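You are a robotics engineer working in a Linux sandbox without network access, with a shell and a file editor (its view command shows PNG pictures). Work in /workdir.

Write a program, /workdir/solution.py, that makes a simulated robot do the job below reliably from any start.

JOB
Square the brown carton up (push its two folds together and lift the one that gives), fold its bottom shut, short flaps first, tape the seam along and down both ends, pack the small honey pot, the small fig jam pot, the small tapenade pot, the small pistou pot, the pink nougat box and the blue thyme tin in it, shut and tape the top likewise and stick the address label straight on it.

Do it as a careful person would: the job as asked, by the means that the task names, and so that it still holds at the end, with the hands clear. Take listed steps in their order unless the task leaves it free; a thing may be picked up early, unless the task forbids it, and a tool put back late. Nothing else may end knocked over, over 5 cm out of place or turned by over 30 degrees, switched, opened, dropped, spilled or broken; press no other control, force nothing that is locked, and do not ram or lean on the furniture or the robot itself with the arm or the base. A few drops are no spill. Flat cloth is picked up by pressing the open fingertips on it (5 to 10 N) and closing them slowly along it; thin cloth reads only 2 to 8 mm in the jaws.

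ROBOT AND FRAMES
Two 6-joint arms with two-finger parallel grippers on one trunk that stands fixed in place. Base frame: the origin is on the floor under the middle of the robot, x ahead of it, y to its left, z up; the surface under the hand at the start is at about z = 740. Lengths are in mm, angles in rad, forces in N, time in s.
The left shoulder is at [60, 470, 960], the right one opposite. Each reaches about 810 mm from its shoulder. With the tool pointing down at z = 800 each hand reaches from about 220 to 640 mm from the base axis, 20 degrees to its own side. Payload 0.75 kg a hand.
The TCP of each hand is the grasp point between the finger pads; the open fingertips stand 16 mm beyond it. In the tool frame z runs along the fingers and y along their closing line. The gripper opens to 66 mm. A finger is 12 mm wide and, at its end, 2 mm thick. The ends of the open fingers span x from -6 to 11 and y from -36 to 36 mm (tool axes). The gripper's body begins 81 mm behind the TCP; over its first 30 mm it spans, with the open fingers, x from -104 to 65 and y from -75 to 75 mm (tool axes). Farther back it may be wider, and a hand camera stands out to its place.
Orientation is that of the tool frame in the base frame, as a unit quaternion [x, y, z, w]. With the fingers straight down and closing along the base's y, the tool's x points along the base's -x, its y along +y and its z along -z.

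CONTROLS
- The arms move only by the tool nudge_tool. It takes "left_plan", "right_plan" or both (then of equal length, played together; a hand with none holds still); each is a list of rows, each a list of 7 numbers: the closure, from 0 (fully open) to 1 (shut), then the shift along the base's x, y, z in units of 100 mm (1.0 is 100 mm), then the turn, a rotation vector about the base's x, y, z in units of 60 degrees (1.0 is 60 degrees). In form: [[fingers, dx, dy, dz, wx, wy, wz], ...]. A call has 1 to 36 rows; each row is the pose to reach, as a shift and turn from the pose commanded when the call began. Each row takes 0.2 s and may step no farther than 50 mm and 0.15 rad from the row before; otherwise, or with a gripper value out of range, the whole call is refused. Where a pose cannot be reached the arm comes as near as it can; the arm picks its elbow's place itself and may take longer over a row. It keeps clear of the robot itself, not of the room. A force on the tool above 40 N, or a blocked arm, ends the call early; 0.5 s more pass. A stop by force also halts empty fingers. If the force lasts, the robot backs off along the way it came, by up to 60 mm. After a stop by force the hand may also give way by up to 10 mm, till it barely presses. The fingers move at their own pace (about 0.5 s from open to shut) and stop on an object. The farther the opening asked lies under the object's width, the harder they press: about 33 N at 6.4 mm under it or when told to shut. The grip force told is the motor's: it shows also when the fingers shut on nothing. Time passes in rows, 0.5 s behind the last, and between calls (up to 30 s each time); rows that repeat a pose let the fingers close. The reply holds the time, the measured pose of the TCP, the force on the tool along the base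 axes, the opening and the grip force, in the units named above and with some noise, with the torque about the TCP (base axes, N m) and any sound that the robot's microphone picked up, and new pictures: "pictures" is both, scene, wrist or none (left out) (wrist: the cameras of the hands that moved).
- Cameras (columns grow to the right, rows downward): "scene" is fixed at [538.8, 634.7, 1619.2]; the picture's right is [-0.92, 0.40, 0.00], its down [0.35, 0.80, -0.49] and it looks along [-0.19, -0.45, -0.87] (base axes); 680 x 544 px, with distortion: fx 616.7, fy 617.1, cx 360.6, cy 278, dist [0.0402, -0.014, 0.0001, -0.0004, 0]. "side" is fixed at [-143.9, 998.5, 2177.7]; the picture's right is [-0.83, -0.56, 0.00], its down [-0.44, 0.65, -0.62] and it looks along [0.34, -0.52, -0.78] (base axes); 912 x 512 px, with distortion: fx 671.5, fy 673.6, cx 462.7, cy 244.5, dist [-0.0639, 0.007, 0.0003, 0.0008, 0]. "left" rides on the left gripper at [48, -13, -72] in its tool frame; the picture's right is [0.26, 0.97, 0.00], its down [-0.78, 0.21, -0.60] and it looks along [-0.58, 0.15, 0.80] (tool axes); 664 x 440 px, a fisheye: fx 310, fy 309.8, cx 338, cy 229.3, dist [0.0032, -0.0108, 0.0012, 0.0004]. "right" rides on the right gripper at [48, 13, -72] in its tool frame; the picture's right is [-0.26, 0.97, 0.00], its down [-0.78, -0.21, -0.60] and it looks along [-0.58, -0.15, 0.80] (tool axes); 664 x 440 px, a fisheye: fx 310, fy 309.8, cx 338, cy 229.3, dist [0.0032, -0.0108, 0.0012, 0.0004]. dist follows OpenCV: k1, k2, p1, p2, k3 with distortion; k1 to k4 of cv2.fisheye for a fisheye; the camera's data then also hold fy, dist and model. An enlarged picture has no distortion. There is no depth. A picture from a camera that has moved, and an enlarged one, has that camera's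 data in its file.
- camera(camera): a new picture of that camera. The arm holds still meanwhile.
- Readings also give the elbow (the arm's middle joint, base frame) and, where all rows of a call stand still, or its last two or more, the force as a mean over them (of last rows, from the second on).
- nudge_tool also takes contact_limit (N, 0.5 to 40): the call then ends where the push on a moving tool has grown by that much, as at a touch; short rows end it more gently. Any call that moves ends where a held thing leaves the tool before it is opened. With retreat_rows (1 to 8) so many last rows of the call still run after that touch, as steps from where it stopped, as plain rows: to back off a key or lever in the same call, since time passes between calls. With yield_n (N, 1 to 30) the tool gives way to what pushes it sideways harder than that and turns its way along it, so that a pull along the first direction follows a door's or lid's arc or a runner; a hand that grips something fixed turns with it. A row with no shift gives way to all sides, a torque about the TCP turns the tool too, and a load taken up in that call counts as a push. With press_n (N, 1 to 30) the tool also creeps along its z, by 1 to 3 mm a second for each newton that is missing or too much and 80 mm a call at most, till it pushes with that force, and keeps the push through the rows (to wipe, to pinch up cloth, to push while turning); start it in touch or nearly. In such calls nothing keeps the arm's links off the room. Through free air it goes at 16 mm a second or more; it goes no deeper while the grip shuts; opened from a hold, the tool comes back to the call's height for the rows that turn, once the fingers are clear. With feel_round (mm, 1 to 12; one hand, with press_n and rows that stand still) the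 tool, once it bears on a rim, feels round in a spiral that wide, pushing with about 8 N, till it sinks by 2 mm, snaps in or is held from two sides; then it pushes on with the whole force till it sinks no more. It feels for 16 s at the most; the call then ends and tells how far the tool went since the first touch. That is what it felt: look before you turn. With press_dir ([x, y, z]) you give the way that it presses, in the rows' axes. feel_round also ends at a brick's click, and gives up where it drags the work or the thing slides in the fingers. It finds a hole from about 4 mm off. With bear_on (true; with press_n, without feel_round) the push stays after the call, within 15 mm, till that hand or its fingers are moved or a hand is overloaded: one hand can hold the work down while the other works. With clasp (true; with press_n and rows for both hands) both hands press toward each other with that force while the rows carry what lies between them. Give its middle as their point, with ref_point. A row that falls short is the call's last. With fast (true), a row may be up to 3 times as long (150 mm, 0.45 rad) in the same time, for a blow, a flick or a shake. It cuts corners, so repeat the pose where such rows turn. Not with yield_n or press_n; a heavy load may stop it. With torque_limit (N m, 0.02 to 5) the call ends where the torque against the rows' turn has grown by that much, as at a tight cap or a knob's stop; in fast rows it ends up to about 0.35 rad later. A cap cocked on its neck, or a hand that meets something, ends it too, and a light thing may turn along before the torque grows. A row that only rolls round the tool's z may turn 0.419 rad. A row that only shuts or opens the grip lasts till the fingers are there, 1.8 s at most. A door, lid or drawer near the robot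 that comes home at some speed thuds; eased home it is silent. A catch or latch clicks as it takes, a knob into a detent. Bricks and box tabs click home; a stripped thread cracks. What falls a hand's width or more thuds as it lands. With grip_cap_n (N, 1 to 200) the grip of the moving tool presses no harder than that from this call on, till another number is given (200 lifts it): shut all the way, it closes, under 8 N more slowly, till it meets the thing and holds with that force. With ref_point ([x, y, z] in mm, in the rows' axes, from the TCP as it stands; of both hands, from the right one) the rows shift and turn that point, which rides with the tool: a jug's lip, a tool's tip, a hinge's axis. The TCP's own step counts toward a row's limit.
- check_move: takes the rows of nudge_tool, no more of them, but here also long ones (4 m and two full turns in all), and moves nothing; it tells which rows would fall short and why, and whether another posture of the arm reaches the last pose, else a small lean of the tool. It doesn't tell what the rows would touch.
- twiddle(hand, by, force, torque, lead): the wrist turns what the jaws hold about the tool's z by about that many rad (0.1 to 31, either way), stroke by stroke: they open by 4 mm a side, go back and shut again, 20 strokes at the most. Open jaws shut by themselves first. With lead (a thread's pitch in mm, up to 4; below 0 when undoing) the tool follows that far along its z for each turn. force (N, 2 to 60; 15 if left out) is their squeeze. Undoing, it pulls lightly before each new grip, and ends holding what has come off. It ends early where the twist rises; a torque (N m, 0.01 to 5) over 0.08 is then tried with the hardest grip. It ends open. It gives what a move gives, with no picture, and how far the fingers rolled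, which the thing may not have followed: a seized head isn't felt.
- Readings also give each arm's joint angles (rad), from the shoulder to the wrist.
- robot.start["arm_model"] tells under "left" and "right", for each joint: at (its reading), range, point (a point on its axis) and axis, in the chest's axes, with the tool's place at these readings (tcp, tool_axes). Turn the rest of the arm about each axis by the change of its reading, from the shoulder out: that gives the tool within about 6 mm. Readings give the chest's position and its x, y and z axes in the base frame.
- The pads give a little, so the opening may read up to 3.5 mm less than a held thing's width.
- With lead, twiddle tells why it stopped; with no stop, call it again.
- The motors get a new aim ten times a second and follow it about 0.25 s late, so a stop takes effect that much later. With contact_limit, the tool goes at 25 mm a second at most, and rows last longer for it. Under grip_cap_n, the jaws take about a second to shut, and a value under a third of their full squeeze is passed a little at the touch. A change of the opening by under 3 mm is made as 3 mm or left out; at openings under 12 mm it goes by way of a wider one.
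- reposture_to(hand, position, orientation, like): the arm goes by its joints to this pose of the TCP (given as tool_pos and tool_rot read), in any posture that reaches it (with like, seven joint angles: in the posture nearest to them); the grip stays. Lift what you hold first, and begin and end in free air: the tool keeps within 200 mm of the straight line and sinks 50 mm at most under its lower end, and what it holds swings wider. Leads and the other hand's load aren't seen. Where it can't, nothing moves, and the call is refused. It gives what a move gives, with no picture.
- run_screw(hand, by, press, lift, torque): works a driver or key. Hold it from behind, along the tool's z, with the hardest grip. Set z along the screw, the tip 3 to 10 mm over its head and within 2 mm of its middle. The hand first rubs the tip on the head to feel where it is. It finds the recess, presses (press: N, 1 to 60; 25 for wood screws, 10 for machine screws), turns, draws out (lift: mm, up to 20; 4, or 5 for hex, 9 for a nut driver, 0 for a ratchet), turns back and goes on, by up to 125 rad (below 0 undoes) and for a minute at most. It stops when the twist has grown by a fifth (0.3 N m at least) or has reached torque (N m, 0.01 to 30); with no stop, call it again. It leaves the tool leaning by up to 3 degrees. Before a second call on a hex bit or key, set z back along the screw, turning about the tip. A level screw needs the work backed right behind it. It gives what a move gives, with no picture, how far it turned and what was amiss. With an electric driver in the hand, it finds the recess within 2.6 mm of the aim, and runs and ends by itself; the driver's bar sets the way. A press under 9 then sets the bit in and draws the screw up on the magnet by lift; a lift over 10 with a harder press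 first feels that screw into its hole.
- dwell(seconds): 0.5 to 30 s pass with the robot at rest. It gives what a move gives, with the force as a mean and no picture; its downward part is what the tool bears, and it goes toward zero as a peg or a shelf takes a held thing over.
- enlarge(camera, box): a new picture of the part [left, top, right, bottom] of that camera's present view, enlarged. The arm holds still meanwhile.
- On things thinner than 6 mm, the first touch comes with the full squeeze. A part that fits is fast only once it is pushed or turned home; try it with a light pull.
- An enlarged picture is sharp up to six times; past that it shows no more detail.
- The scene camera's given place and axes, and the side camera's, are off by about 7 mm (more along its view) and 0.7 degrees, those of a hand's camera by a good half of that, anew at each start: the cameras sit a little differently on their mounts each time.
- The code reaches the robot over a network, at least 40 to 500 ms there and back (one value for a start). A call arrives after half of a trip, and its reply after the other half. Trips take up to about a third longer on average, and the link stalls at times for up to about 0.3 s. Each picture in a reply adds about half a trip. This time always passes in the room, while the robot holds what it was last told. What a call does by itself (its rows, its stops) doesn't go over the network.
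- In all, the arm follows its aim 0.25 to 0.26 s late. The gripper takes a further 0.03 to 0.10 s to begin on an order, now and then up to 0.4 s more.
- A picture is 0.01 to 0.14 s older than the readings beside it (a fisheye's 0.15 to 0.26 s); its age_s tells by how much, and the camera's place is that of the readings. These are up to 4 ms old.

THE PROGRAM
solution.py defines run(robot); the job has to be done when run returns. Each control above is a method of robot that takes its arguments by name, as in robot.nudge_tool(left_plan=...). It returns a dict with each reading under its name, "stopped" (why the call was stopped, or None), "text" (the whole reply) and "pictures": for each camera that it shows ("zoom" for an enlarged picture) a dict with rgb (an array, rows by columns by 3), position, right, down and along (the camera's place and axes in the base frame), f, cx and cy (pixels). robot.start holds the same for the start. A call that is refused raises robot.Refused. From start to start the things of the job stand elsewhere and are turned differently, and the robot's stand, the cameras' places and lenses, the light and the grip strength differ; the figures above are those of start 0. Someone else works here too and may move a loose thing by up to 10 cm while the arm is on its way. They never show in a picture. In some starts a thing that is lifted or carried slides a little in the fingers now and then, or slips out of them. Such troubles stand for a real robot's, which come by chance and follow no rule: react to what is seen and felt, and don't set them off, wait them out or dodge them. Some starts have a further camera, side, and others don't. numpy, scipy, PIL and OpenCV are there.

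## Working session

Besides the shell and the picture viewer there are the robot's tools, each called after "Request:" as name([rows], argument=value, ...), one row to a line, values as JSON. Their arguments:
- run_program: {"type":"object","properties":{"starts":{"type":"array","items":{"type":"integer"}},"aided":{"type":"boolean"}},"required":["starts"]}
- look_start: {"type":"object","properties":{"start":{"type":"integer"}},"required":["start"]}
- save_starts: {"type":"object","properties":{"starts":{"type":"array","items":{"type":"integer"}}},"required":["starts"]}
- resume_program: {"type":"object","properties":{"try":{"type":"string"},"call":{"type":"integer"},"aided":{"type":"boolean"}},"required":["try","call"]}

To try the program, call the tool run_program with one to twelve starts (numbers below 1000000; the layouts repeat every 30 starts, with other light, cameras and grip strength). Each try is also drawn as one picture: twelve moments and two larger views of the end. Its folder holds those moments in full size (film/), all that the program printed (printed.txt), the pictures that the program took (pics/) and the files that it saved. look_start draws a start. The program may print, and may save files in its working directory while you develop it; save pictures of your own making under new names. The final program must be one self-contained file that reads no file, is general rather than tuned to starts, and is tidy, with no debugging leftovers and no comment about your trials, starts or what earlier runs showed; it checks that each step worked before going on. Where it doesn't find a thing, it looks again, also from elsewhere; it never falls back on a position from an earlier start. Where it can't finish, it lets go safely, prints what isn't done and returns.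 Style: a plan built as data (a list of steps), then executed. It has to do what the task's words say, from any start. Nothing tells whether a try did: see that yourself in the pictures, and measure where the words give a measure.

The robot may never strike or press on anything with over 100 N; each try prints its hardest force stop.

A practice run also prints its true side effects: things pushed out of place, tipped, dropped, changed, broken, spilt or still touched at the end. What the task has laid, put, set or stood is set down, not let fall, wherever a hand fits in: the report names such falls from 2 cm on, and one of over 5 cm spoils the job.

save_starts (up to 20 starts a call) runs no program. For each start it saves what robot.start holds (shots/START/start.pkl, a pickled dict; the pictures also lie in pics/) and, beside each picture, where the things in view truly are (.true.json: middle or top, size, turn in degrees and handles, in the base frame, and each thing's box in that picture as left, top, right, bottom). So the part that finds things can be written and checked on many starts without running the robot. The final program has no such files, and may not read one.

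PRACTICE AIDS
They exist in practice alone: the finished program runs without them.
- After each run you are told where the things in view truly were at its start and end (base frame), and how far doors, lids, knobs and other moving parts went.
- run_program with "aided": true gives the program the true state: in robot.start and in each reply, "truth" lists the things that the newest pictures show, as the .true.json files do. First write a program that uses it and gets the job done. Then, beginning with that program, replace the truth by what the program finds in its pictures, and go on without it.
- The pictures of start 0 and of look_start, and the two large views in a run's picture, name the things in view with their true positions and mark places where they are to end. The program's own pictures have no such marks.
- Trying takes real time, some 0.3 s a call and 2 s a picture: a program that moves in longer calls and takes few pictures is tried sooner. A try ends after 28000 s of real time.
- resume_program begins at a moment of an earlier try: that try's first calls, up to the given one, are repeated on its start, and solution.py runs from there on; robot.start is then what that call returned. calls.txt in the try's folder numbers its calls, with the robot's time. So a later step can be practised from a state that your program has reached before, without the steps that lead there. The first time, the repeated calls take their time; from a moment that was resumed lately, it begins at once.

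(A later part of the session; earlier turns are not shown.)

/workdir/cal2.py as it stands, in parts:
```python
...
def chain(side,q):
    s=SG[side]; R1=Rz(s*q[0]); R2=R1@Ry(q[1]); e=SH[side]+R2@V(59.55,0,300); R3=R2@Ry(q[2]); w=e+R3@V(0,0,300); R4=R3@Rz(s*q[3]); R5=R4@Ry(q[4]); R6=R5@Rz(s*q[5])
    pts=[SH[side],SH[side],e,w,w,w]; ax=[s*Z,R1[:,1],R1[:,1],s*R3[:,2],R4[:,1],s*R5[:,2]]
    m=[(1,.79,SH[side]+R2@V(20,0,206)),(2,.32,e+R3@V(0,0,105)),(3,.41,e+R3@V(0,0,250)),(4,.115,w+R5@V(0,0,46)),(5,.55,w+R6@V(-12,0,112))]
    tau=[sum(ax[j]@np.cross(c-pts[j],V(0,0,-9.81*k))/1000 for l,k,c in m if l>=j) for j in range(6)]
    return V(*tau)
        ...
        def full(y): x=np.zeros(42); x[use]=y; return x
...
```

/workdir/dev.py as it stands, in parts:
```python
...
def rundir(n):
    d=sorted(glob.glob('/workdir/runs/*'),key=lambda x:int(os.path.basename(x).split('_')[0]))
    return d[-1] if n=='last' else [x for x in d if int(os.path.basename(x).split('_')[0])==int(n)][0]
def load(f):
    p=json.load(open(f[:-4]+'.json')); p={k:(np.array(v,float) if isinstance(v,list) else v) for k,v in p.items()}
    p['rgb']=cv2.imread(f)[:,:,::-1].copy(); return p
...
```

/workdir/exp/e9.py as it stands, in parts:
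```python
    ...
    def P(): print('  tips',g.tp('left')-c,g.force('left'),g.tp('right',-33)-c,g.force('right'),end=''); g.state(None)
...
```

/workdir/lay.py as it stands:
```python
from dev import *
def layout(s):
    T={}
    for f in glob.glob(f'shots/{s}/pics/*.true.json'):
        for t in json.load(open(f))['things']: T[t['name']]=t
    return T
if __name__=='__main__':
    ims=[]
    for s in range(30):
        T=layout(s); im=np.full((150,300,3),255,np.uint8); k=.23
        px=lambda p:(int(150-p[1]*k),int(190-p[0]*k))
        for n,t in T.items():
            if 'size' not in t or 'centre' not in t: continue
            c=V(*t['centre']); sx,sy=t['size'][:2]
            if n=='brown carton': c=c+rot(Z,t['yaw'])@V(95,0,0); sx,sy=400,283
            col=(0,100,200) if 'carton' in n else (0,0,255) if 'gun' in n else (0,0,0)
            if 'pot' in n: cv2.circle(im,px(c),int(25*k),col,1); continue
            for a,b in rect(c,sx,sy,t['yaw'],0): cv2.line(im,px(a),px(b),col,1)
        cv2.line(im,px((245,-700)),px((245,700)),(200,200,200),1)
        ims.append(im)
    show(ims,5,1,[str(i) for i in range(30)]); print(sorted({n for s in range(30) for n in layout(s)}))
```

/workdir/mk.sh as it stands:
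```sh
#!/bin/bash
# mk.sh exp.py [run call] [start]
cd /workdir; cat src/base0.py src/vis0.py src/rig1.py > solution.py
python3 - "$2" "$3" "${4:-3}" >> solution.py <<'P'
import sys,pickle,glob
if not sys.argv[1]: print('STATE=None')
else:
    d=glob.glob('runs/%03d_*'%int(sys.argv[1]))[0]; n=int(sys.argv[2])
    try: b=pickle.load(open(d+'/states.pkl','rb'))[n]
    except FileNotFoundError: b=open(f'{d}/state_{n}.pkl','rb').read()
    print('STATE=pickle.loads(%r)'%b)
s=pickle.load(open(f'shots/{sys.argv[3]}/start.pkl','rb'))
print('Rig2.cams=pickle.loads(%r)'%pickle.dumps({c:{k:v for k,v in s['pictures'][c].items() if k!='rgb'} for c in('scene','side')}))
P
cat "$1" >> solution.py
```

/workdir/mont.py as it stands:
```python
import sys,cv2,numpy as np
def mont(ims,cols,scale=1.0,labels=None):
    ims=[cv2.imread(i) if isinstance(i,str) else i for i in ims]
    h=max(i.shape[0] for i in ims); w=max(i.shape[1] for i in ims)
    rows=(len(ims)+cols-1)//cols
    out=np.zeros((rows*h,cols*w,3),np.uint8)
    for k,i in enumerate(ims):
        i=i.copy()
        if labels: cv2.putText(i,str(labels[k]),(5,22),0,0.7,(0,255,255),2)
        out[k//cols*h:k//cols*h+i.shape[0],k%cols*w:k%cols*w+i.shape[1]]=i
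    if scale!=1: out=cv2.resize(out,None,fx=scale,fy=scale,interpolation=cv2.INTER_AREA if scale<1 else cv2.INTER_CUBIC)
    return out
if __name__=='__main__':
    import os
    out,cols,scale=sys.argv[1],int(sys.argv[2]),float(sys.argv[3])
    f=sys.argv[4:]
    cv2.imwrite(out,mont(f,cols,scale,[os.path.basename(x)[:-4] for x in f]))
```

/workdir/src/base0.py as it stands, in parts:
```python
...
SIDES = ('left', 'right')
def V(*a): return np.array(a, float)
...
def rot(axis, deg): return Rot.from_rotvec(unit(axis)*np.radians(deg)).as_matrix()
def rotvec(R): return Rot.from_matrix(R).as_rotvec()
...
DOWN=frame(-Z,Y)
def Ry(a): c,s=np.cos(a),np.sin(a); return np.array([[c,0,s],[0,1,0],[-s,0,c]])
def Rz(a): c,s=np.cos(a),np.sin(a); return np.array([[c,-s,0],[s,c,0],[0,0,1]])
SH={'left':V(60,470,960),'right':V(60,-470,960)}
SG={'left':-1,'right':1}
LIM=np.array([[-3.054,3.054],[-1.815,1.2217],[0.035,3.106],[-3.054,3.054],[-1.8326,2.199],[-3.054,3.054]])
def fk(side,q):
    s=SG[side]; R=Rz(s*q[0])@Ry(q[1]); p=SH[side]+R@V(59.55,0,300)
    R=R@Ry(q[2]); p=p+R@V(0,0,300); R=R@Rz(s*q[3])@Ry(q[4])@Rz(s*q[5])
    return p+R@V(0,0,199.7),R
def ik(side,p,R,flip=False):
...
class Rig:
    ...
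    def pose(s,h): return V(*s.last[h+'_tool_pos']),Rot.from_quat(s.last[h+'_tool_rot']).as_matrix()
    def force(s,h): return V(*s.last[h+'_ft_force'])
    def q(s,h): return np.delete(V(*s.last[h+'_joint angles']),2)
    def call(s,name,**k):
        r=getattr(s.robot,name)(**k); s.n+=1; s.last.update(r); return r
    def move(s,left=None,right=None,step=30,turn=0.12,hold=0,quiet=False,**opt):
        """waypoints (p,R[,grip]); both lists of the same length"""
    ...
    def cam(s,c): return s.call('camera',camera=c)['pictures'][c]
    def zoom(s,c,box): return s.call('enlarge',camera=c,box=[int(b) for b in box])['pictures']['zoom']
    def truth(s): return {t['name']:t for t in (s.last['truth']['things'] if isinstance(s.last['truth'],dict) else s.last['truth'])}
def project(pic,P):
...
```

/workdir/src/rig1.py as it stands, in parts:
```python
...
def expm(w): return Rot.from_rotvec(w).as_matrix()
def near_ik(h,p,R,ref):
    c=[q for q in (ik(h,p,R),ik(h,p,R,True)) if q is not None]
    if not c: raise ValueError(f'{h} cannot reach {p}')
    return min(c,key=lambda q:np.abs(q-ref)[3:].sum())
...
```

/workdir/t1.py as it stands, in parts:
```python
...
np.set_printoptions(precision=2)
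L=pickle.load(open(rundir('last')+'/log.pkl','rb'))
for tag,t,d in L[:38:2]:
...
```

```bash
cd /workdir; cat > exp/e10.py <<'E'
def run(robot):
    g=Rig(robot); rng=np.random.default_rng(1); L=[]
    print({h:g.pose(h)[0] for h in SIDES})
    for base in ({'left':(V(380,220,850),rot(X,-20)@DOWN),'right':(V(380,-130,850),rot(X,20)@DOWN)},{'left':(V(330,260,1000),rot(Y,-30)@DOWN),'right':(V(420,-200,1000),rot(Y,-50)@DOWN)}):
        for h in SIDES:
            p,R=base[h]; r=g.call('reposture_to',hand=h,position=p.tolist(),orientation=Rot.from_matrix(R).as_quat().tolist(),like=g.last[h+'_joint angles']); g.cmd[h]=base[h]
        def rec(k): L.append(dict(k=k,t=g.last['clock'],**{h:dict(cmd=g.cmd[h],pose=g.pose(h),q=g.q(h),F=g.force(h)) for h in SIDES}))
        rec('rep')
        for i in range(40):
            a=[2,5,12,25][i%4]
            w={h:(g.cmd[h][0]*.7+base[h][0]*.3+rng.normal(size=3)*a*.6,expm(rng.normal(size=3)*a*.004)@base[h][1]) if a>5 else (g.cmd[h][0]+rng.normal(size=3)*a,expm(rng.normal(size=3)*a*.002)@g.cmd[h][1]) for h in SIDES}
            g.move(**w,step=[5,10,40][i%3],quiet=True); rec('move')
            if i%8==3:
                g.call('dwell',seconds=.5); rec('dwell'); g.call('dwell',seconds=3); rec('dwell')
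    pickle.dump(L,open('log.pkl','wb'))
E
./mk.sh exp/e10.py
```

```text
(no output)
```

Request:
run_program(starts=[3,4], aided=true)

```text
start 3: the program ran to its end; ended at 175 s after 104 calls; force stops 0; side effects: none; picture: runs/019_start3/film.png
truly, at the start (base frame, mm): brown carton middle [440.0, 125.0, 742.0], turned -90.0 degrees; small honey pot middle [395.0, 328.0, 769.0], turned -179.0 degrees; brown carton inside top [400.0, 125.0, 838.0], turned -90.0 degrees; small fig jam pot middle [307.0, 326.0, 769.0], turned -179.0 degrees; small tapenade pot middle [393.0, 410.0, 769.0], turned -179.0 degrees; small pistou pot middle [305.0, 408.0, 769.0], turned -179.0 degrees; pink nougat box middle [392.0, 492.0, 762.0], turned -179.0 degrees; blue thyme tin middle [304.0, 490.0, 765.0], turned -179.0 degrees; address label middle [492.0, -265.0, 815.0], turned -90.0 degrees; brown carton back bottom flap middle [346.0, -65.0, 752.0], turned to 0.0 degrees (shut 90.0, open 0.0); brown carton back wall middle [440.0, -65.0, 752.0], turned to 178.0 degrees (shut 90.0, open 0.0); brown carton left bottom flap middle [350.0, 135.0, 749.0], turned to 0.0 degrees (shut 90.0, open 0.0); brown carton front bottom flap middle [346.0, 125.0, 742.0], turned to 0.0 degrees (shut 90.0, open 0.0); brown carton left wall middle [440.0, 135.0, 749.0], turned to 2.0 degrees (shut 90.0, open 0.0); preserves board middle [349.0, 409.0, 744.0], turned -179.0 degrees; brown carton back top flap middle [534.0, -65.0, 752.0], turned to 0.0 degrees (shut 90.0, open 0.0)
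truly, at the end (base frame, mm): brown carton middle [440.0, 125.0, 742.0], turned -90.0 degrees; small honey pot middle [395.0, 328.0, 769.0], turned -179.0 degrees; brown carton inside top [400.0, 125.0, 838.0], turned -90.0 degrees; small fig jam pot middle [307.0, 326.0, 769.0], turned -179.0 degrees; small tapenade pot middle [393.0, 410.0, 769.0], turned -179.0 degrees; small pistou pot middle [305.0, 408.0, 769.0], turned -179.0 degrees; pink nougat box middle [392.0, 492.0, 762.0], turned -179.0 degrees; blue thyme tin middle [304.0, 490.0, 765.0], turned -179.0 degrees; address label middle [492.0, -265.0, 815.0], turned -90.0 degrees; brown carton left bottom flap middle [350.0, 135.0, 749.0], turned to 0.0 degrees (shut 90.0, open 0.0); label feeder middle [520.0, -265.0, 777.0], turned -90.0 degrees; preserves board middle [349.0, 409.0, 744.0], turned -179.0 degrees; brown carton front bottom flap middle [346.0, 125.0, 742.0], turned to 0.0 degrees (shut 90.0, open 0.0); brown carton left wall middle [440.0, 135.0, 749.0], turned to 2.0 degrees (shut 90.0, open 0.0); brown carton back wall middle [440.0, -65.0, 752.0], turned to 178.0 degrees (shut 90.0, open 0.0); brown carton back bottom flap middle [346.0, -65.0, 752.0], turned to 0.0 degrees (shut 90.0, open 0.0)
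truly, parts that move: brown carton back bottom flap turns from 90 (shut) to 0 (open) degrees: 0 at the start, 0 to 0 on the way, 0 at the end; brown carton back wall turns from 90 (shut) to 0 (open) degrees: 178 at the start, 178 to 178 on the way, 178 at the end; brown carton left bottom flap turns from 90 (shut) to 0 (open) degrees: 0 at the start, 0 to 0 on the way, 0 at the end; brown carton front bottom flap turns from 90 (shut) to 0 (open) degrees: 0 at the start, 0 to 0 on the way, 0 at the end; brown carton left wall turns from 90 (shut) to 0 (open) degrees: 2 at the start, 2 to 2 on the way, 2 at the end; brown carton back top flap turns from 90 (shut) to 0 (open) degrees: 0 at the start, 0 to 0 on the way, 0 at the end; brown carton left top flap turns from 90 (shut) to 0 (open) degrees: 0 at the start, 0 to 0 on the way, 0 at the end; brown carton front top flap turns from 90 (shut) to 0 (open) degrees: 0 at the start, 0 to 0 on the way, 0 at the end
{'left': array([ 339.2,  449. , 1016.9]), 'right': array([350.5,  11.3, 959.8])}

start 4: the program ran to its end; ended at 142 s after 104 calls; force stops 0; side effects: none; picture: runs/019_start4/film.png
truly, at the start (base frame, mm): brown carton middle [483.0, 119.0, 742.0], turned -99.0 degrees; small honey pot middle [391.0, 309.0, 769.0], turned 137.0 degrees; brown carton inside top [444.0, 125.0, 838.0], turned -99.0 degrees; small fig jam pot middle [326.0, 368.0, 769.0], turned 137.0 degrees; small tapenade pot middle [446.0, 369.0, 769.0], turned 137.0 degrees; small pistou pot middle [382.0, 429.0, 769.0], turned 137.0 degrees; pink nougat box middle [502.0, 429.0, 762.0], turned 137.0 degrees; blue thyme tin middle [437.0, 489.0, 765.0], turned 137.0 degrees; address label middle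 [521.0, -252.0, 815.0], turned -97.0 degrees; brown carton back bottom flap middle [362.0, -55.0, 752.0], turned to 0.0 degrees (shut 90.0, open 0.0); brown carton right bottom flap middle [364.0, -66.0, 745.0], turned to -0.0 degrees (shut 90.0, open 0.0); preserves board middle [414.0, 399.0, 744.0], turned 137.0 degrees; brown carton front bottom flap middle [390.0, 133.0, 742.0], turned to 0.0 degrees (shut 90.0, open 0.0); brown carton left bottom flap middle [395.0, 142.0, 749.0], turned to 0.0 degrees (shut 90.0, open 0.0); brown carton back wall middle [455.0, -69.0, 752.0], turned to 178.0 degrees (shut 90.0, open 0.0); brown carton right wall middle [453.0, -79.0, 745.0], turned to 2.0 degrees (shut 90.0, open 0.0)
truly, at the end (base frame, mm): brown carton middle [483.0, 119.0, 742.0], turned -99.0 degrees; small honey pot middle [391.0, 309.0, 769.0], turned 137.0 degrees; brown carton inside top [444.0, 125.0, 838.0], turned -99.0 degrees; small fig jam pot middle [326.0, 368.0, 769.0], turned 137.0 degrees; small tapenade pot middle [446.0, 369.0, 769.0], turned 137.0 degrees; small pistou pot middle [382.0, 429.0, 769.0], turned 137.0 degrees; pink nougat box middle [502.0, 429.0, 762.0], turned 137.0 degrees; blue thyme tin middle [437.0, 489.0, 765.0], turned 137.0 degrees; address label middle [521.0, -252.0, 815.0], turned -97.0 degrees; brown carton left bottom flap middle [395.0, 142.0, 749.0], turned to 0.0 degrees (shut 90.0, open 0.0); preserves board middle [414.0, 399.0, 744.0], turned 137.0 degrees; label feeder middle [549.0, -256.0, 777.0], turned -97.0 degrees; brown carton front bottom flap middle [390.0, 133.0, 742.0], turned to 0.0 degrees (shut 90.0, open 0.0); brown carton back wall middle [455.0, -69.0, 752.0], turned to 178.0 degrees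 (shut 90.0, open 0.0); brown carton left wall middle [484.0, 129.0, 749.0], turned to 2.0 degrees (shut 90.0, open 0.0); brown carton back bottom flap middle [362.0, -55.0, 752.0], turned to 0.0 degrees (shut 90.0, open 0.0)
truly, parts that move: brown carton back bottom flap turns from 90 (shut) to 0 (open) degrees: 0 at the start, 0 to 0 on the way, 0 at the end; brown carton right bottom flap turns from 90 (shut) to 0 (open) degrees: -0 at the start, -0 to -0 on the way, -0 at the end; brown carton front bottom flap turns from 90 (shut) to 0 (open) degrees: 0 at the start, 0 to 0 on the way, 0 at the end; brown carton left bottom flap turns from 90 (shut) to 0 (open) degrees: 0 at the start, 0 to 0 on the way, 0 at the end; brown carton back wall turns from 90 (shut) to 0 (open) degrees: 178 at the start, 178 to 178 on the way, 178 at the end; brown carton right wall turns from 90 (shut) to 0 (open) degrees: 2 at the start, 2 to 2 on the way, 2 at the end; brown carton left wall turns from 90 (shut) to 0 (open) degrees: 2 at the start, 2 to 2 on the way, 2 at the end; brown carton left top flap turns from 90 (shut) to 0 (open) degrees: 0 at the start, 0 to 0 on the way, 0 at the end
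{'left': array([362.3, 449.6, 995.2]), 'right': array([285.8,  18.9, 960.1])}
```

```bash
cd /workdir; ls -la --time-style=full-iso runs | tail -3; cat > fr1.py <<'E'
from dev import *
exec(open('src/rig1.py').read())
import matplotlib; matplotlib.use('Agg'); import matplotlib.pyplot as plt
fig,ax=plt.subplots(4,6,figsize=(16,9))
for k,n in enumerate((19,20)):
    L=pickle.load(open(rundir(n)+'/log.pkl','rb'))
    for i,h in enumerate(SIDES):
        qm=np.array([near_ik(h,*l[h]['pose'],l[h]['q']) for l in L]); qc=np.array([near_ik(h,*l[h]['cmd'],l[h]['q']) for l in L])
        e=np.degrees(qc-qm); d=np.degrees(np.diff(qm,axis=0,prepend=qm[:1])); half=np.arange(len(L))>=len(L)//2; dw=np.array([l['k']=='dwell' for l in L])
        for j in range(6):
            a=ax[2*k+i,j]; x=np.arcsinh(d[:,j]*5)
            a.plot(x[~half&~dw],e[~half&~dw,j],'b.',x[half&~dw],e[half&~dw,j],'r.',x[dw],e[dw,j],'g+'); a.grid(); a.set_xlim(-4.5,4.5)
plt.tight_layout(); plt.savefig('v/a.png',dpi=80)
E
python3 fr1.py
```

```text
drwxr-xr-x  4 agent agent 4096 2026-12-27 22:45:05.081624124 +0000 018_start3
drwxr-xr-x  4 agent agent 4096 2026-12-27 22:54:30.757647983 +0000 019_start3
drwxr-xr-x  4 agent agent 4096 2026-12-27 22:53:52.833646384 +0000 019_start4Traceback (most recent call last):
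  File "/workdir/fr1.py", line 3, in <module>
    import matplotlib; matplotlib.use('Agg'); import matplotlib.pyplot as plt
    ^^^^^^^^^^^^^^^^^
ModuleNotFoundError: No module named 'matplotlib'
```

View /workdir/v/a.png

```text
The path /workdir/v/a.png does not exist. Please provide a valid path.
```

```bash
cd /workdir
cat >> dev.py <<'E'
def plot(series,w=260,h=200,xl=None,yl=None,title=''):
    im=np.full((h,w,3),255,np.uint8); xs=np.concatenate([np.ravel(s[0]) for s in series]); ys=np.concatenate([np.ravel(s[1]) for s in series])
    xl=xl or (xs.min(),xs.max()+1e-9); yl=yl or (ys.min(),ys.max()+1e-9)
    f=lambda x,y:(int(5+(x-xl[0])/(xl[1]-xl[0])*(w-10)),int(h-5-(y-yl[0])/(yl[1]-yl[0])*(h-10)))
    cv2.line(im,f(0,yl[0]),f(0,yl[1]),(200,)*3); cv2.line(im,f(xl[0],0),f(xl[1],0),(200,)*3)
    for (x,y),c in zip(series,[(255,0,0),(0,0,255),(0,160,0),(0,0,0),(200,0,200),(0,160,200)]):
        for a,b in zip(np.ravel(x),np.ravel(y)): cv2.circle(im,f(a,b),2,c,-1)
    cv2.putText(im,f'{title} y {yl[0]:.2f}..{yl[1]:.2f}',(5,12),0,.4,(0,0,0)); cv2.rectangle(im,(0,0),(w-1,h-1),(0,0,0)); return im
E
cat > fr1.py <<'E'
from dev import *
exec(open('src/rig1.py').read())
ims=[]
for k,n in enumerate(('019_start3','019_start4')):
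    L=pickle.load(open('runs/'+n+'/log.pkl','rb'))
    for i,h in enumerate(SIDES):
        qm=np.array([near_ik(h,*l[h]['pose'],l[h]['q']) for l in L]); qc=np.array([near_ik(h,*l[h]['cmd'],l[h]['q']) for l in L])
        e=np.degrees(qc-qm); d=np.degrees(np.diff(qm,axis=0,prepend=qm[:1])); half=np.arange(len(L))>=len(L)//2; dw=np.array([l['k']=='dwell' for l in L])
        for j in range(6):
            x=np.arcsinh(d[:,j]*5)
            ims.append(plot([(x[m],e[m,j]) for m in(~half&~dw,half&~dw,dw)],xl=(-4.5,4.5),title=f'J{j+1}'))
cv2.imwrite('v/a.png',np.vstack([np.hstack(ims[i:i+6]) for i in range(0,24,6)]))
E
python3 fr1.py
```

```text
(no output)
```

View /workdir/v/a.png

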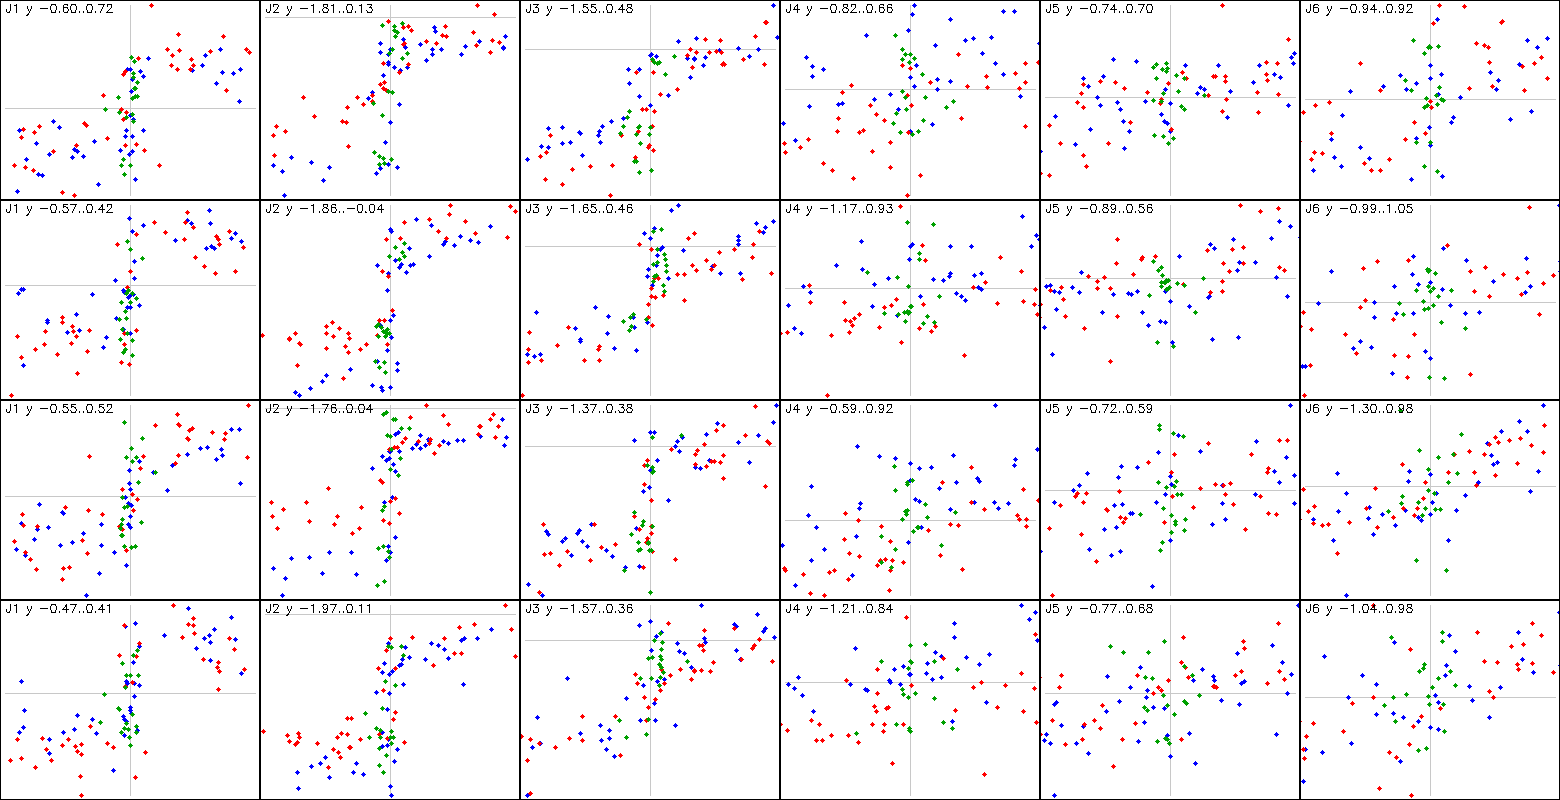

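```bash
cd /workdir; sed -n 1,25p cal2.py | cut -c1-220; cat > fr2.py <<'E'
from dev import *
exec(open('src/rig1.py').read())
from scipy.optimize import least_squares
np.set_printoptions(precision=2)
def arms(q):
    r1=59.55*np.cos(q[...,1])+300*np.sin(q[...,1]); s=np.sin(q[...,1]+q[...,2])
    return r1,s
for k,n in enumerate(('019_start3','019_start4')):
    L=pickle.load(open('runs/'+n+'/log.pkl','rb'))
    for i,h in enumerate(SIDES):
        qm=np.array([near_ik(h,*l[h]['pose'],l[h]['q']) for l in L]); qc=np.array([near_ik(h,*l[h]['cmd'],l[h]['q']) for l in L])
        idx=np.array([i for i,l in enumerate(L) if l['k']=='move']); half=(idx>=len(L)//2)*1
        def pred(x):
            x=np.radians(x.reshape(5,6)); c=qc[idx]+x[half]; hh=x[2+half]
            return np.clip(qm[idx-1],c-hh,c+hh)-x[4]*np.tanh((qc[idx]-qc[idx-1])/.03)
        f=least_squares(lambda x:np.degrees(pred(x)-qm[idx]).ravel(),np.r_[0,.9,.5,0,0,0,0,.9,.5,0,0,0,[.3]*12,[0]*6])
        r=np.degrees(pred(f.x)-qm[idx]); P=np.array([fk(h,a)[0]-fk(h,b)[0] for a,b in zip(pred(f.x),qm[idx])])
        print(n,h,'joint sd',r.std(0),'pos sd',P.std(0),'small',P[0::4].std(0)); print(f.x.reshape(5,6).tolist().__repr__() if 0 else f.x.reshape(5,6)[:,:].round(2).tolist())
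    if k==0: print(np.corrcoef(r.T)); print('lag1',[np.corrcoef(r[1:,j],r[:-1,j])[0,1].round(2) for j in range(6)])
E
python3 fr2.py
```

```text
from dev import *
exec(open('src/vis0.py').read())
import sys
np.set_printoptions(precision=2)
O=pickle.load(open(sys.argv[1] if len(sys.argv)>1 else 'v/cal3.pkl','rb'))
def chain(side,q):
    s=SG[side]; R1=Rz(s*q[0]); R2=R1@Ry(q[1]); e=SH[side]+R2@V(59.55,0,300); R3=R2@Ry(q[2]); w=e+R3@V(0,0,300); R4=R3@Rz(s*q[3]); R5=R4@Ry(q[4]); R6=R5@Rz(s*q[5])
    pts=[SH[side],SH[side],e,w,w,w]; ax=[s*Z,R1[:,1],R1[:,1],s*R3[:,2],R4[:,1],s*R5[:,2]]
    m=[(1,.79,SH[side]+R2@V(20,0,206)),(2,.32,e+R3@V(0,0,105)),(3,.41,e+R3@V(0,0,250)),(4,.115,w+R5@V(0,0,46)),(5,.55,w+R6@V(-12,0,112))]
    tau=[sum(ax[j]@np.cross(c-pts[j],V(0,0,-9.81*k))/1000 for l,k,c in m if l>=j) for j in range(6)]
    return V(*tau)
for h in SIDES:
    S=[o for o in O if o['h']==h and len(o['W'])>50]
    for o in S:
        p,R=o['pose']; o['mount']=(R.T@(o['pic']['position']-p),R.T@camR(o['pic'])); o['qq']=ik(h,p,R,o['q'][4]<0); o['tau']=chain(h,o['q'])
        o['qc']=ik(h,*o['cmd'],o['q'][4]<0)
    print(h,'mount',np.mean([o['mount'][0] for o in S],0),np.std([o['mount'][0] for o in S],0))
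    def campose(o,x):
        dq=x[:6]+x[12:18]*o['tau']+x[18:24]*np.tanh((o['qc']-o['qq'])*300)+x[30:36]*np.tanh(o['tau']*20)+x[36:42]*o['qq']
        p,R=fk(h,o['qq']+np.radians(dq)); pc=p+R@(o['mount'][0]+x[6:9]); Rc=R@Rot.from_rotvec(np.radians(x[9:12])).as_matrix()@o['mount'][1]
        B=Rot.from_rotvec(np.radians(x[27:30])).as_matrix()
        return SH[h]+B@(pc-SH[h])+x[24:27],B@Rc
    def res(x,split=False):
        out=[((project(placed(o['pic'],*campose(o,x)),o['W'])-o['M'][2])*o['M'][3]).sum(1) for o in S]
        return out if split else np.concatenate(out)
019_start3 left joint sd [0.12 0.11 0.13 0.19 0.19 0.28] pos sd [0.54 0.62 0.57] small [0.4  0.49 0.52]
[[0.03, 0.91, 0.46, -0.17, 1.03, 0.09], [-0.05, 0.61, 0.61, 0.18, 0.02, -0.05], [0.28, 0.59, 0.34, 0.2, -1.03, 0.48], [0.32, 0.4, 0.47, 0.21, 0.03, 0.43], [0.02, 0.08, 0.19, 0.04, 0.22, -0.1]]
019_start3 right joint sd [0.08 0.1  0.17 0.28 0.21 0.29] pos sd [0.56 0.66 0.78] small [0.66 0.53 0.77]
[[-0.05, 1.05, 0.45, -0.1, 0.05, -0.01], [0.04, 0.78, 0.65, 0.17, -0.04, 0.1], [0.26, 0.67, 0.51, 0.04, 0.04, 0.31], [0.31, 0.54, 0.5, 0.05, 0.04, 0.22], [-0.05, 0.05, 0.05, 0.3, 0.2, 0.16]]
[[ 1.    0.19 -0.21 -0.2   0.31  0.4 ]
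 [ 0.19  1.   -0.39 -0.09  0.4   0.13]
 [-0.21 -0.39  1.    0.03 -0.63 -0.05]
 [-0.2  -0.09  0.03  1.   -0.14 -0.74]
 [ 0.31  0.4  -0.63 -0.14  1.    0.25]
 [ 0.4   0.13 -0.05 -0.74  0.25  1.  ]]
lag1 [np.float64(-0.12), np.float64(-0.12), np.float64(0.14), np.float64(0.06), np.float64(-0.0), np.float64(-0.08)]
019_start4 left joint sd [0.11 0.09 0.14 0.19 0.2  0.23] pos sd [0.57 0.72 0.57] small [0.64 0.56 0.54]
[[0.01, 0.89, 0.44, -0.17, 0.04, 0.03], [-0.05, 0.61, 0.5, 0.17, 0.05, -0.01], [0.21, 0.55, 0.39, 0.09, 0.08, 0.29], [0.27, 0.35, 0.36, 0.04, 0.07, 0.23], [0.05, 0.08, 0.17, 0.24, 0.12, 0.2]]
019_start4 right joint sd [0.08 0.12 0.17 0.27 0.19 0.28] pos sd [0.62 0.6  0.71] small [0.55 0.59 0.85]
[[-0.05, 1.06, 0.47, -0.11, 0.06, -0.03], [0.03, 0.83, 0.57, 0.27, 0.01, 0.03], [0.27, 0.61, 0.39, 0.11, 0.13, 0.24], [0.3, 0.48, 0.32, 0.12, 0.16, 0.33], [-0.08, 0.11, 0.2, 0.17, 0.11, 0.13]]
```

```bash
cd /workdir; cat > fr3.py <<'E'
from dev import *
exec(open('src/rig1.py').read())
exec(''.join(open('cal2.py').readlines()[5:11]))
from scipy.optimize import least_squares
np.set_printoptions(precision=3)
D=[]
for k,n in enumerate(('019_start3','019_start4')):
    L=pickle.load(open('runs/'+n+'/log.pkl','rb'))
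    for i,h in enumerate(SIDES):
        qm=np.array([near_ik(h,*l[h]['pose'],l[h]['q']) for l in L]); qc=np.array([near_ik(h,*l[h]['cmd'],l[h]['q']) for l in L])
        idx=np.array([i for i,l in enumerate(L) if l['k']=='move']); tau=np.array([chain(h,q) for q in qm[idx]])
        print(tau[:40].mean(0),tau[40:].mean(0))
        D.append((h,qm[idx-1],qc[idx],qc[idx]-qc[idx-1],tau,qm[idx]))
def pred(x,d):
    h,q0,qc,dq,tau,q1=d; x=np.radians(x.reshape(4,6)); c=qc+x[0]*tau; hh=x[1]+x[2]*abs(tau)
    return np.clip(q0,c-hh,c+hh)-x[3]*np.tanh(dq/.03)
f=least_squares(lambda x:np.r_[np.concatenate([np.degrees(pred(x,d)-d[5]).ravel() for d in D]),x[12:18]*.3,x[:6]*.01],np.r_[[.1]*6,[.2]*6,[0]*12])
print(f.x.reshape(4,6))
for d in D:
    P=np.array([fk(d[0],a)[0]-fk(d[0],b)[0] for a,b in zip(pred(f.x,d),d[5])]); print(P[:40].mean(0),P[40:].mean(0),P.std(0))
E
python3 fr3.py
```

```text
[ 0.     5.376  2.46  -0.107  0.069  0.02 ] [ 0.     2.884  3.308  0.284  0.131 -0.002]
[ 0.     6.138  2.702 -0.113  0.112  0.023] [0.    4.38  3.296 0.378 0.007 0.   ]
[ 0.     5.375  2.461 -0.107  0.069  0.02 ] [ 0.     2.887  3.309  0.284  0.131 -0.002]
[ 0.     6.136  2.701 -0.113  0.112  0.023] [0.    4.384 3.296 0.378 0.008 0.   ]
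[[ 0.     0.179  0.177  0.634  0.425  1.037]
 [ 0.291  0.158  0.325  0.138  0.074  0.286]
 [-0.     0.083  0.027  0.006 -0.097 -0.024]
 [-0.032  0.082  0.159  0.147  0.154  0.127]]
[ 0.016 -0.009 -0.105] [-0.152 -0.045  0.419] [0.56  0.684 0.639]
[-0.318  0.145 -0.171] [ 0.218 -0.13   0.296] [0.671 0.708 0.765]
[-0.039 -0.165 -0.215] [-0.382  0.029  0.111] [0.624 0.676 0.648]
[-0.237  0.184 -0.143] [ 0.146 -0.179  0.376] [0.698 0.638 0.751]
```

```bash
cd /workdir
cat > src/rig1.py <<'E'
CAL3={'left':dict(dq=[-.11,1.04-.05*6,-.68+.1*3,-.08,-1.45,8.16],base=[-8.3,-.7,1.0],tilt=[.18,-.44,0],mount=[5,2.15,1.08,-.02,-.12,-.08]),
      'right':dict(dq=[.57,1.41-.07*6,-1.66+.17*3,-1.31,2.01,-.45],base=[3.8,-1.7,1.5],tilt=[.21,.13,.02],mount=[1.6,3.25,-.64,-.05,0,0])}
SAG=np.radians([0,.179,.177,.63,.43,1]); H0=np.radians([.27,.158,.325,.138,.08,.28]); H1=np.radians([0,.083,.027,0,0,0]); LAG=np.radians([0,.08,.15,.14,.15,.12])
GIVE=np.radians([.47,.216,.252,.73,1.55,5.5])
def expm(w): return Rot.from_rotvec(w).as_matrix()
def torques(side,q,load=None):
    s=SG[side]; R1=Rz(s*q[0]); R2=R1@Ry(q[1]); e=SH[side]+R2@V(59.55,0,300); R3=R2@Ry(q[2]); w=e+R3@V(0,0,300); R4=R3@Rz(s*q[3]); R5=R4@Ry(q[4]); R6=R5@Rz(s*q[5])
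    pts=np.array([SH[side],SH[side],e,w,w,w]); ax=np.array([s*Z,R1[:,1],R1[:,1],s*R3[:,2],R4[:,1],s*R5[:,2]])
    m=[(1,.79,SH[side]+R2@V(20,0,206)),(2,.32,e+R3@V(0,0,105)),(3,.41,e+R3@V(0,0,250)),(4,.115,w+R5@V(0,0,46)),(5,.55,w+R6@V(-12,0,112))]
    one=lambda k,c: (ax[:,1]*(c-pts)[:,0]-ax[:,0]*(c-pts)[:,1])*9.81e-3*k
    return sum(one(k,c)*(np.arange(6)<=l) for l,k,c in m),(one(load[0],w+R6@(load[1]+199.7*Z)) if load else np.zeros(6))
def near_ik(h,p,R,ref):
    c=[q for q in (ik(h,p,R),ik(h,p,R,True)) if q is not None]
    if not c: raise ValueError(f'{h} cannot reach {p}')
    return min(c,key=lambda q:np.abs(q-ref)[3:].sum())
class Rig2(Rig):
    def __init__(s,robot,cal=CAL3,state=None):
        Rig.__init__(s,robot); s.cal=cal; s.log={}; s.m={}; s.load={h:None for h in SIDES}
        s.sense={h:np.zeros(6) for h in SIDES}; s.trim={h:np.zeros(6) for h in SIDES}
        if state: s.__dict__.update(state)
        else: s.aim={h:s.true(h) for h in SIDES}
    def save(s,name=None):
        s.log[s.n]=pickle.dumps({k:getattr(s,k) for k in('cmd','sense','trim','load','aim','grip','n','m')}); pickle.dump(s.log,open('states.pkl','wb'))
        if name: print('SAVED',name,s.n)
    def tp(s,h,y=0):
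        p,R=s.true(h); return p+16*R[:,2]+y*R[:,1]
    def qm(s,h): return near_ik(h,*s.pose(h),s.q(h))
    def true(s,h):
        c=s.cal[h]; p,R=fk(h,s.qm(h)+np.radians(c['dq'])); B=expm(np.radians(c['tilt']))
        return SH[h]+B@(p-SH[h])+c['base'],B@R
    def qfor(s,h,p,R,ref):
        c=s.cal[h]; B=expm(np.radians(c['tilt']))
        return near_ik(h,SH[h]+B.T@(p-c['base']-SH[h]),B.T@R,ref)-np.radians(c['dq'])
    def jump(s,h,p,R,like=None):
        q=s.qfor(h,V(*p),R,s.q(h) if like is None else like); c=fk(h,q-SAG*torques(h,q)[0])
        r=s.call('reposture_to',hand=h,position=c[0].tolist(),orientation=Rot.from_matrix(c[1]).as_quat().tolist(),like=np.insert(q,2,0).tolist())
        if r['stopped']: print('   STOPPED',r['stopped'])
        s.cmd[h]=c; s.aim[h]=(V(*p),R); s.sense[h]*=0; s.save()
    def go(s,left=None,right=None,step=25,turn=0.11,hold=0,quiet=True,**opt):
        ways={h:(w if isinstance(w,list) else [w]) for h,w in (('left',left),('right',right)) if w is not None}
        rows={h:[] for h in ways}; cur={h:(*s.aim[h],s.grip[h]) for h in ways}
        for k in range(max(len(w) for w in ways.values())):
            tg={}
            for h,w in ways.items():
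                t=w[min(k,len(w)-1)]
                tg[h]=(cur[h][0] if t[0] is None else V(*t[0]),cur[h][1] if t[1] is None else t[1],t[2] if len(t)>2 else cur[h][2])
            n=max(1,int(np.ceil(max(max(np.linalg.norm(tg[h][0]-cur[h][0])/step,np.linalg.norm(rotvec(tg[h][1]@cur[h][1].T))/turn) for h in ways))))
            for h in ways:
                w=rotvec(tg[h][1]@cur[h][1].T)
                for i in range(1,n+1): rows[h].append((cur[h][0]+(tg[h][0]-cur[h][0])*i/n,expm(w*i/n)@cur[h][1],tg[h][2]))
            cur=tg
        out={}
        for h in ways:
            rows[h]+=[rows[h][-1]]*hold; q=s.qm(h); out[h]=[]
            for p,R,g in rows[h]:
                q1=s.qfor(h,p,R,q); d=q1-q; s.sense[h]=np.clip(s.sense[h]+d/np.radians(.04),-1,1)
                if abs(d).max()>.5: print('JUMP',h,p,np.round(q1,2).tolist())
                q=q1
                if ((q<LIM[:,0])|(q>LIM[:,1])).any(): print('LIMIT',h,p,np.round(q,2).tolist())
                own,extra=torques(h,q,s.load[h])
                out[h].append((*fk(h,q-SAG*own-GIVE*extra+(H0+H1*abs(own+extra))*s.sense[h]-s.trim[h]),g))
        r=s.move(**out,step=49.5,turn=.149,quiet=True,**opt)
        for h in ways:
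            s.aim[h]=s.true(h) if r['stopped'] else cur[h][:2]
            if not quiet: s.tell(h)
        s.save(); return r
    def tell(s,h):
        p,R=s.true(h); print(f'#{s.n} t{s.last["clock"]:.0f} {h[0]} at',p,'err',p-s.aim[h][0],np.degrees(rotvec(R@s.aim[h][1].T)),'F',s.force(h),'gap',s.last[h+'_finger_gap'],s.last[h+'_grasp_force'])
    def settle(s,*hs,n=1,gain=.8):
        for _ in range(n):
            for h in hs: s.trim[h]=s.trim[h]+gain*(s.qm(h)-s.qfor(h,*s.aim[h],s.q(h)))
            s.go(**{h:(None,None) for h in hs})
    def state(s,c='scene'):
        if c: s.cam(c)
        T=s.truth(); k=T.get('brown carton',{})
        print(f'   #{s.n}',k.get('centre'),k.get('yaw'),k.get('tilt'),' '.join(sorted(n.split()[3][0].upper()+n.split()[2][0]+'=%.0f'%t['now'] for n,t in T.items() if 'now' in t and 'carton' in n and len(n.split())>3 and abs(t['now'])>.9))); s.save(); return T
    def shot(s,c,p,size=200):
        pic=s.cams[c]
        u=project(pic,V(*p))[0]; r=size*pic['f']/np.linalg.norm(V(*p)-pic['position'])
        return s.zoom(c,[u[0]-r,u[1]-r*.7,u[0]+r,u[1]+r*.7])
def tip(p,R,y=0): return (V(*p)-16*R[:,2]-y*R[:,1],R)
E
cat > exp/e9.py <<'E'
def run(robot):
    g=Rig2(robot); Q=np.eye(3)
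    T=lambda t: Q@rot(X,t)@DOWN
    g.jump('left',*tip((420,180,830),T(-15))); g.jump('right',*tip((420,-110,830),T(15)))
    g.go(left=(*tip((420,180,770),T(-15)),1),right=(*tip((420,-110,770),T(15)),1),quiet=False)
    g.go(left=tip((420,180,742),T(-15)),right=tip((420,-110,745),T(15)),step=10,quiet=False)
    g.go(left=tip((350,160,742),T(-15)),right=tip((350,-130,745),T(15)),step=10,quiet=False)
    g.go(left=tip((355,160,790),T(-15)),right=(*tip((355,-130,790),T(15)),0)); k=g.state()['brown carton']; c=V(*k['centre']); c[2]=740; Q=rot(Z,k['yaw']+90)
    W=lambda y,z: c+Q@V(0,y,z)
    def P(): print('  tips',g.tp('left')-c,g.force('left'),g.tp('right',-33)-c,g.force('right'),end=''); g.state(None)
    g.go(left=[tip(W(112,30),T(-29)),tip(W(112,12),T(-29))],right=[tip(W(-305,40),T(16),-33),tip(W(-305,14),T(16),-33)]); P()
    g.go(left=tip(W(112,-1),T(-29)),right=tip(W(-305,9.5),T(16),-33),step=5,hold=1); P()
    for d in (4,22):
        g.go(left=tip(W(105-d,0),T(-29)),right=tip(W(-295+d,9.5),T(16),-33),step=3,hold=1); P()
    def C(a,d,s=0): a=np.radians(a); return W(-105-(190-s)*np.cos(a)+d,3.5+(190-s)*np.sin(a))
    g.go(right=tip(C(7,22),T(16),-33),step=4,hold=3); P()
    g.go(left=tip(W(90,1),T(-29)),right=tip(C(11,18),T(45),-33),step=4,turn=.04,hold=3); P()
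    for a,s in((20,12),(32,20),(45,25)):
        c=c-15*Y
        g.go(left=tip(W(98,1),T(-29)),right=tip(C(a,6,s)-s*.3*Z,T(45),-33),step=5); P()
    g.shot('scene',W(-90,40),300)
    c=c-40*Y
    g.go(left=tip(W(104,3),T(-48)),right=tip(C(60,0,25),T(45),-33),step=8,turn=.04); P()
    for a in (75,90):
        g.go(right=tip(C(a,-3,25),T(45),-33),step=8); P()
    g.go(right=tip(C(90,-30,25),T(45),-33),step=4); P(); g.call('dwell',seconds=3); P()
    g.go(right=tip(C(100,-3,25),T(45),-33),step=6); P()
    g.go(right=tip(C(90,-30,25),T(45),-33),step=4); P(); g.call('dwell',seconds=3); g.state()
E
./mk.sh exp/e9.py
```

```text
(no output)
```

Request:
run_program(starts=[3], aided=true)

```text
start 3: the program ran to its end; ended at 58 s after 26 calls; force stops 0; side effects: pc carton left is still touched; picture: runs/020_start3/film.png
truly, at the start (base frame, mm): brown carton middle [440.0, 125.0, 742.0], turned -90.0 degrees; small honey pot middle [395.0, 328.0, 769.0], turned -179.0 degrees; brown carton inside top [400.0, 125.0, 838.0], turned -90.0 degrees; small fig jam pot middle [307.0, 326.0, 769.0], turned -179.0 degrees; small tapenade pot middle [393.0, 410.0, 769.0], turned -179.0 degrees; small pistou pot middle [305.0, 408.0, 769.0], turned -179.0 degrees; pink nougat box middle [392.0, 492.0, 762.0], turned -179.0 degrees; blue thyme tin middle [304.0, 490.0, 765.0], turned -179.0 degrees; address label middle [492.0, -265.0, 815.0], turned -90.0 degrees; brown carton back bottom flap middle [346.0, -65.0, 752.0], turned to 0.0 degrees (shut 90.0, open 0.0); brown carton back wall middle [440.0, -65.0, 752.0], turned to 178.0 degrees (shut 90.0, open 0.0); brown carton left bottom flap middle [350.0, 135.0, 749.0], turned to 0.0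 degrees (shut 90.0, open 0.0); brown carton front bottom flap middle [346.0, 125.0, 742.0], turned to 0.0 degrees (shut 90.0, open 0.0); brown carton left wall middle [440.0, 135.0, 749.0], turned to 2.0 degrees (shut 90.0, open 0.0); preserves board middle [349.0, 409.0, 744.0], turned -179.0 degrees; brown carton back top flap middle [534.0, -65.0, 752.0], turned to 0.0 degrees (shut 90.0, open 0.0)
truly, at the end (base frame, mm): brown carton middle [388.0, 86.0, 742.0], turned -89.0 degrees; small honey pot middle [398.0, 329.0, 769.0], turned 173.0 degrees; brown carton inside top [349.0, 85.0, 838.0], turned -89.0 degrees; small fig jam pot middle [307.0, 326.0, 769.0], turned -179.0 degrees; small tapenade pot middle [394.0, 409.0, 769.0], turned -179.0 degrees; small pistou pot middle [306.0, 408.0, 769.0], turned -179.0 degrees; pink nougat box middle [392.0, 491.0, 762.0], turned -179.0 degrees; blue thyme tin middle [304.0, 490.0, 765.0], turned -179.0 degrees; address label middle [492.0, -265.0, 815.0], turned -90.0 degrees; brown carton left wall middle [388.0, 96.0, 749.0], turned to 2.0 degrees (shut 90.0, open 0.0); brown carton left top flap middle [478.0, 97.0, 749.0], turned to 0.0 degrees (shut 90.0, open 0.0); brown carton left bottom flap middle [298.0, 95.0, 749.0], turned to 0.0 degrees (shut 90.0, open 0.0); brown carton front top flap middle [482.0, 87.0, 742.0], turned to 0.0 degrees (shut 90.0, open 0.0); brown carton front bottom flap middle [294.0, 84.0, 742.0], turned to 0.0 degrees (shut 90.0, open 0.0); brown carton back wall middle [391.0, -104.0, 752.0], turned to 178.0 degrees (shut 90.0, open 0.0); brown carton back bottom flap middle [297.0, -105.0, 752.0], turned to 0.0 degrees (shut 90.0, open 0.0)
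truly, parts that move: brown carton back bottom flap turns from 90 (shut) to 0 (open) degrees: 0 at the start, 0 to 0 on the way, 0 at the end; brown carton back wall turns from 90 (shut) to 0 (open) degrees: 178 at the start, 178 to 178 on the way, 178 at the end; brown carton left bottom flap turns from 90 (shut) to 0 (open) degrees: 0 at the start, 0 to 0 on the way, 0 at the end; brown carton front bottom flap turns from 90 (shut) to 0 (open) degrees: 0 at the start, 0 to 0 on the way, 0 at the end; brown carton left wall turns from 90 (shut) to 0 (open) degrees: 2 at the start, 2 to 2 on the way, 2 at the end; brown carton back top flap turns from 90 (shut) to 0 (open) degrees: 0 at the start, 0 to 0 on the way, 0 at the end; brown carton left top flap turns from 90 (shut) to 0 (open) degrees: 0 at the start, 0 to 0 on the way, 0 at the end; brown carton front top flap turns from 90 (shut) to 0 (open) degrees: 0 at the start, 0 to 0 on the way, 0 at the end
 3.4 12.4] gap 0.0 25.7
#4 t8 r at [ 420.4 -113.1  768.5] err [0.4 1.  8. ] [0.3 0.1 0. ] F [-5.5 -4.8 14.3] gap 0.0 26.1
#5 t10 l at [359.2 165.9 764.2] err [9.2 1.7 6.8] [-0.6 -1.1  0.9] F [ 7.3 -2.   0.9] gap 0.0 25.9
#5 t10 r at [ 360.2 -133.1  769.5] err [10.2  1.   9. ] [ 1.1 -1.5 -0.5] F [7.5 2.9 2.5] gap 0.0 26.3
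   #7 [381.0, 102.0, 742.0] -89.0 0 Wb=178 Wl=2
  tips [ -1.4 110.9  13.3] [-3.7  0.8  4.8] [   5.3 -306.4   13.5] [-1.5 -0.9  3.3]   #8 [381.0, 102.0, 742.0] -89.0 0 Wb=178 Wl=2
  tips [  1.7 110.8   8.4] [-11.2   5.8  24.3] [   3.9 -305.5    8.8] [-3.4 -3.2  2.6]   #9 [381.0, 102.0, 742.0] -89.0 0 Wb=178 Wl=2
  tips [ 5.9 99.9 11.3] [-8.7  6.1 21.5] [   5.  -292.5    9.1] [-5.1 -6.3  2.4]   #10 [381.0, 103.0, 742.0] -89.0 0 Wb=178 Wl=2
  tips [ 2.5 76.9  8.8] [-5.5  3.5 12.8] [   5.4 -277.2    9.5] [-6.5 -7.6  3.1]   #11 [382.0, 118.0, 742.0] -89.0 0 Wb=178 Wl=2
  tips [ 2.7 76.6  8.7] [-4.6  3.5 11.8] [   3.6 -270.7   26.5] [-0.6 -0.5 -5.3]   #12 [382.0, 118.0, 742.0] -89.0 0 Wb=178 Wl=2
  tips [ 0.9 83.5  8.1] [ 5.5 -5.5 -0.1] [   5.3 -273.6   40.2] [0.6 1.  3.1]   #13 [382.0, 119.0, 742.0] -89.0 0 Wb=178 Wl=2
  tips [ 1.6 97.8  8.3] [-8.6  9.  13.2] [   4.7 -266.2   60.7] [ 5.1  3.4 -5.1]   #14 [382.0, 118.0, 742.0] -89.0 0 Wb=178 Wl=2
  tips [  6.4 101.5   8.2] [-7.   8.1 12.3] [   4.2 -242.7   87.8] [-0.9  0.1 -5.4]   #15 [387.0, 107.0, 742.0] -90.0 0 Wb=178 Wl=2
  tips [  8.5 102.2   8.1] [-5.   9.5 12.8] [   2.3 -215.9  111.6] [-1.4 -1.1 -4.8]   #16 [389.0, 92.0, 742.0] -89.0 0 Wb=178 Wl=2
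  tips [  7.2 107.7   9.4] [-0.8  2.7  9.3] [   2.9 -187.6  145.8] [-0.4  0.6 -5.1]   #18 [388.0, 86.0, 742.0] -89.0 0 Wb=178 Wl=2
  tips [  7.1 107.5   9.2] [-0.5  3.3  9.5] [   2.2 -150.4  163. ] [-7.  -3.9 -0.2]   #19 [388.0, 86.0, 742.0] -89.0 0 Wb=178 Wl=2
  tips [  7.  107.4   9.2] [-1.   3.6  9. ] [   1.2 -109.6  168. ] [-6.  -6.   0.9]   #20 [388.0, 86.0, 742.0] -89.0 0 Wb=178 Wl=2
  tips [  7.  107.3   9.2] [-0.5  2.9  9.4] [   2.4 -134.7  168.1] [ 6.8  5.8 -1.1]   #21 [388.0, 86.0, 742.0] -89.0 0 Wb=178 Wl=2
  tips [  7.  107.2   9.2] [-0.3  2.9  9.5] [   2.1 -135.2  168.3] [ 5.5  5.2 -1.6]   #22 [388.0, 86.0, 742.0] -89.0 0 Wb=178 Wl=2
  tips [  6.8 106.6   9.5] [-1.   2.4 10.2] [  0.3 -79.7 165.3] [-7.1 -6.9 -0.8]   #23 [388.0, 86.0, 742.0] -89.0 0 Wb=178 Wl=2
  tips [  6.8 106.5   9.5] [0.6 1.8 9.4] [   2.8 -135.   168.8] [ 6.5  5.8 -1.1]   #24 [388.0, 86.0, 742.0] -89.0 0 Wb=178 Wl=2
   #26 [388.0, 86.0, 742.0] -89.0 0 Wb=178 Wl=2
```

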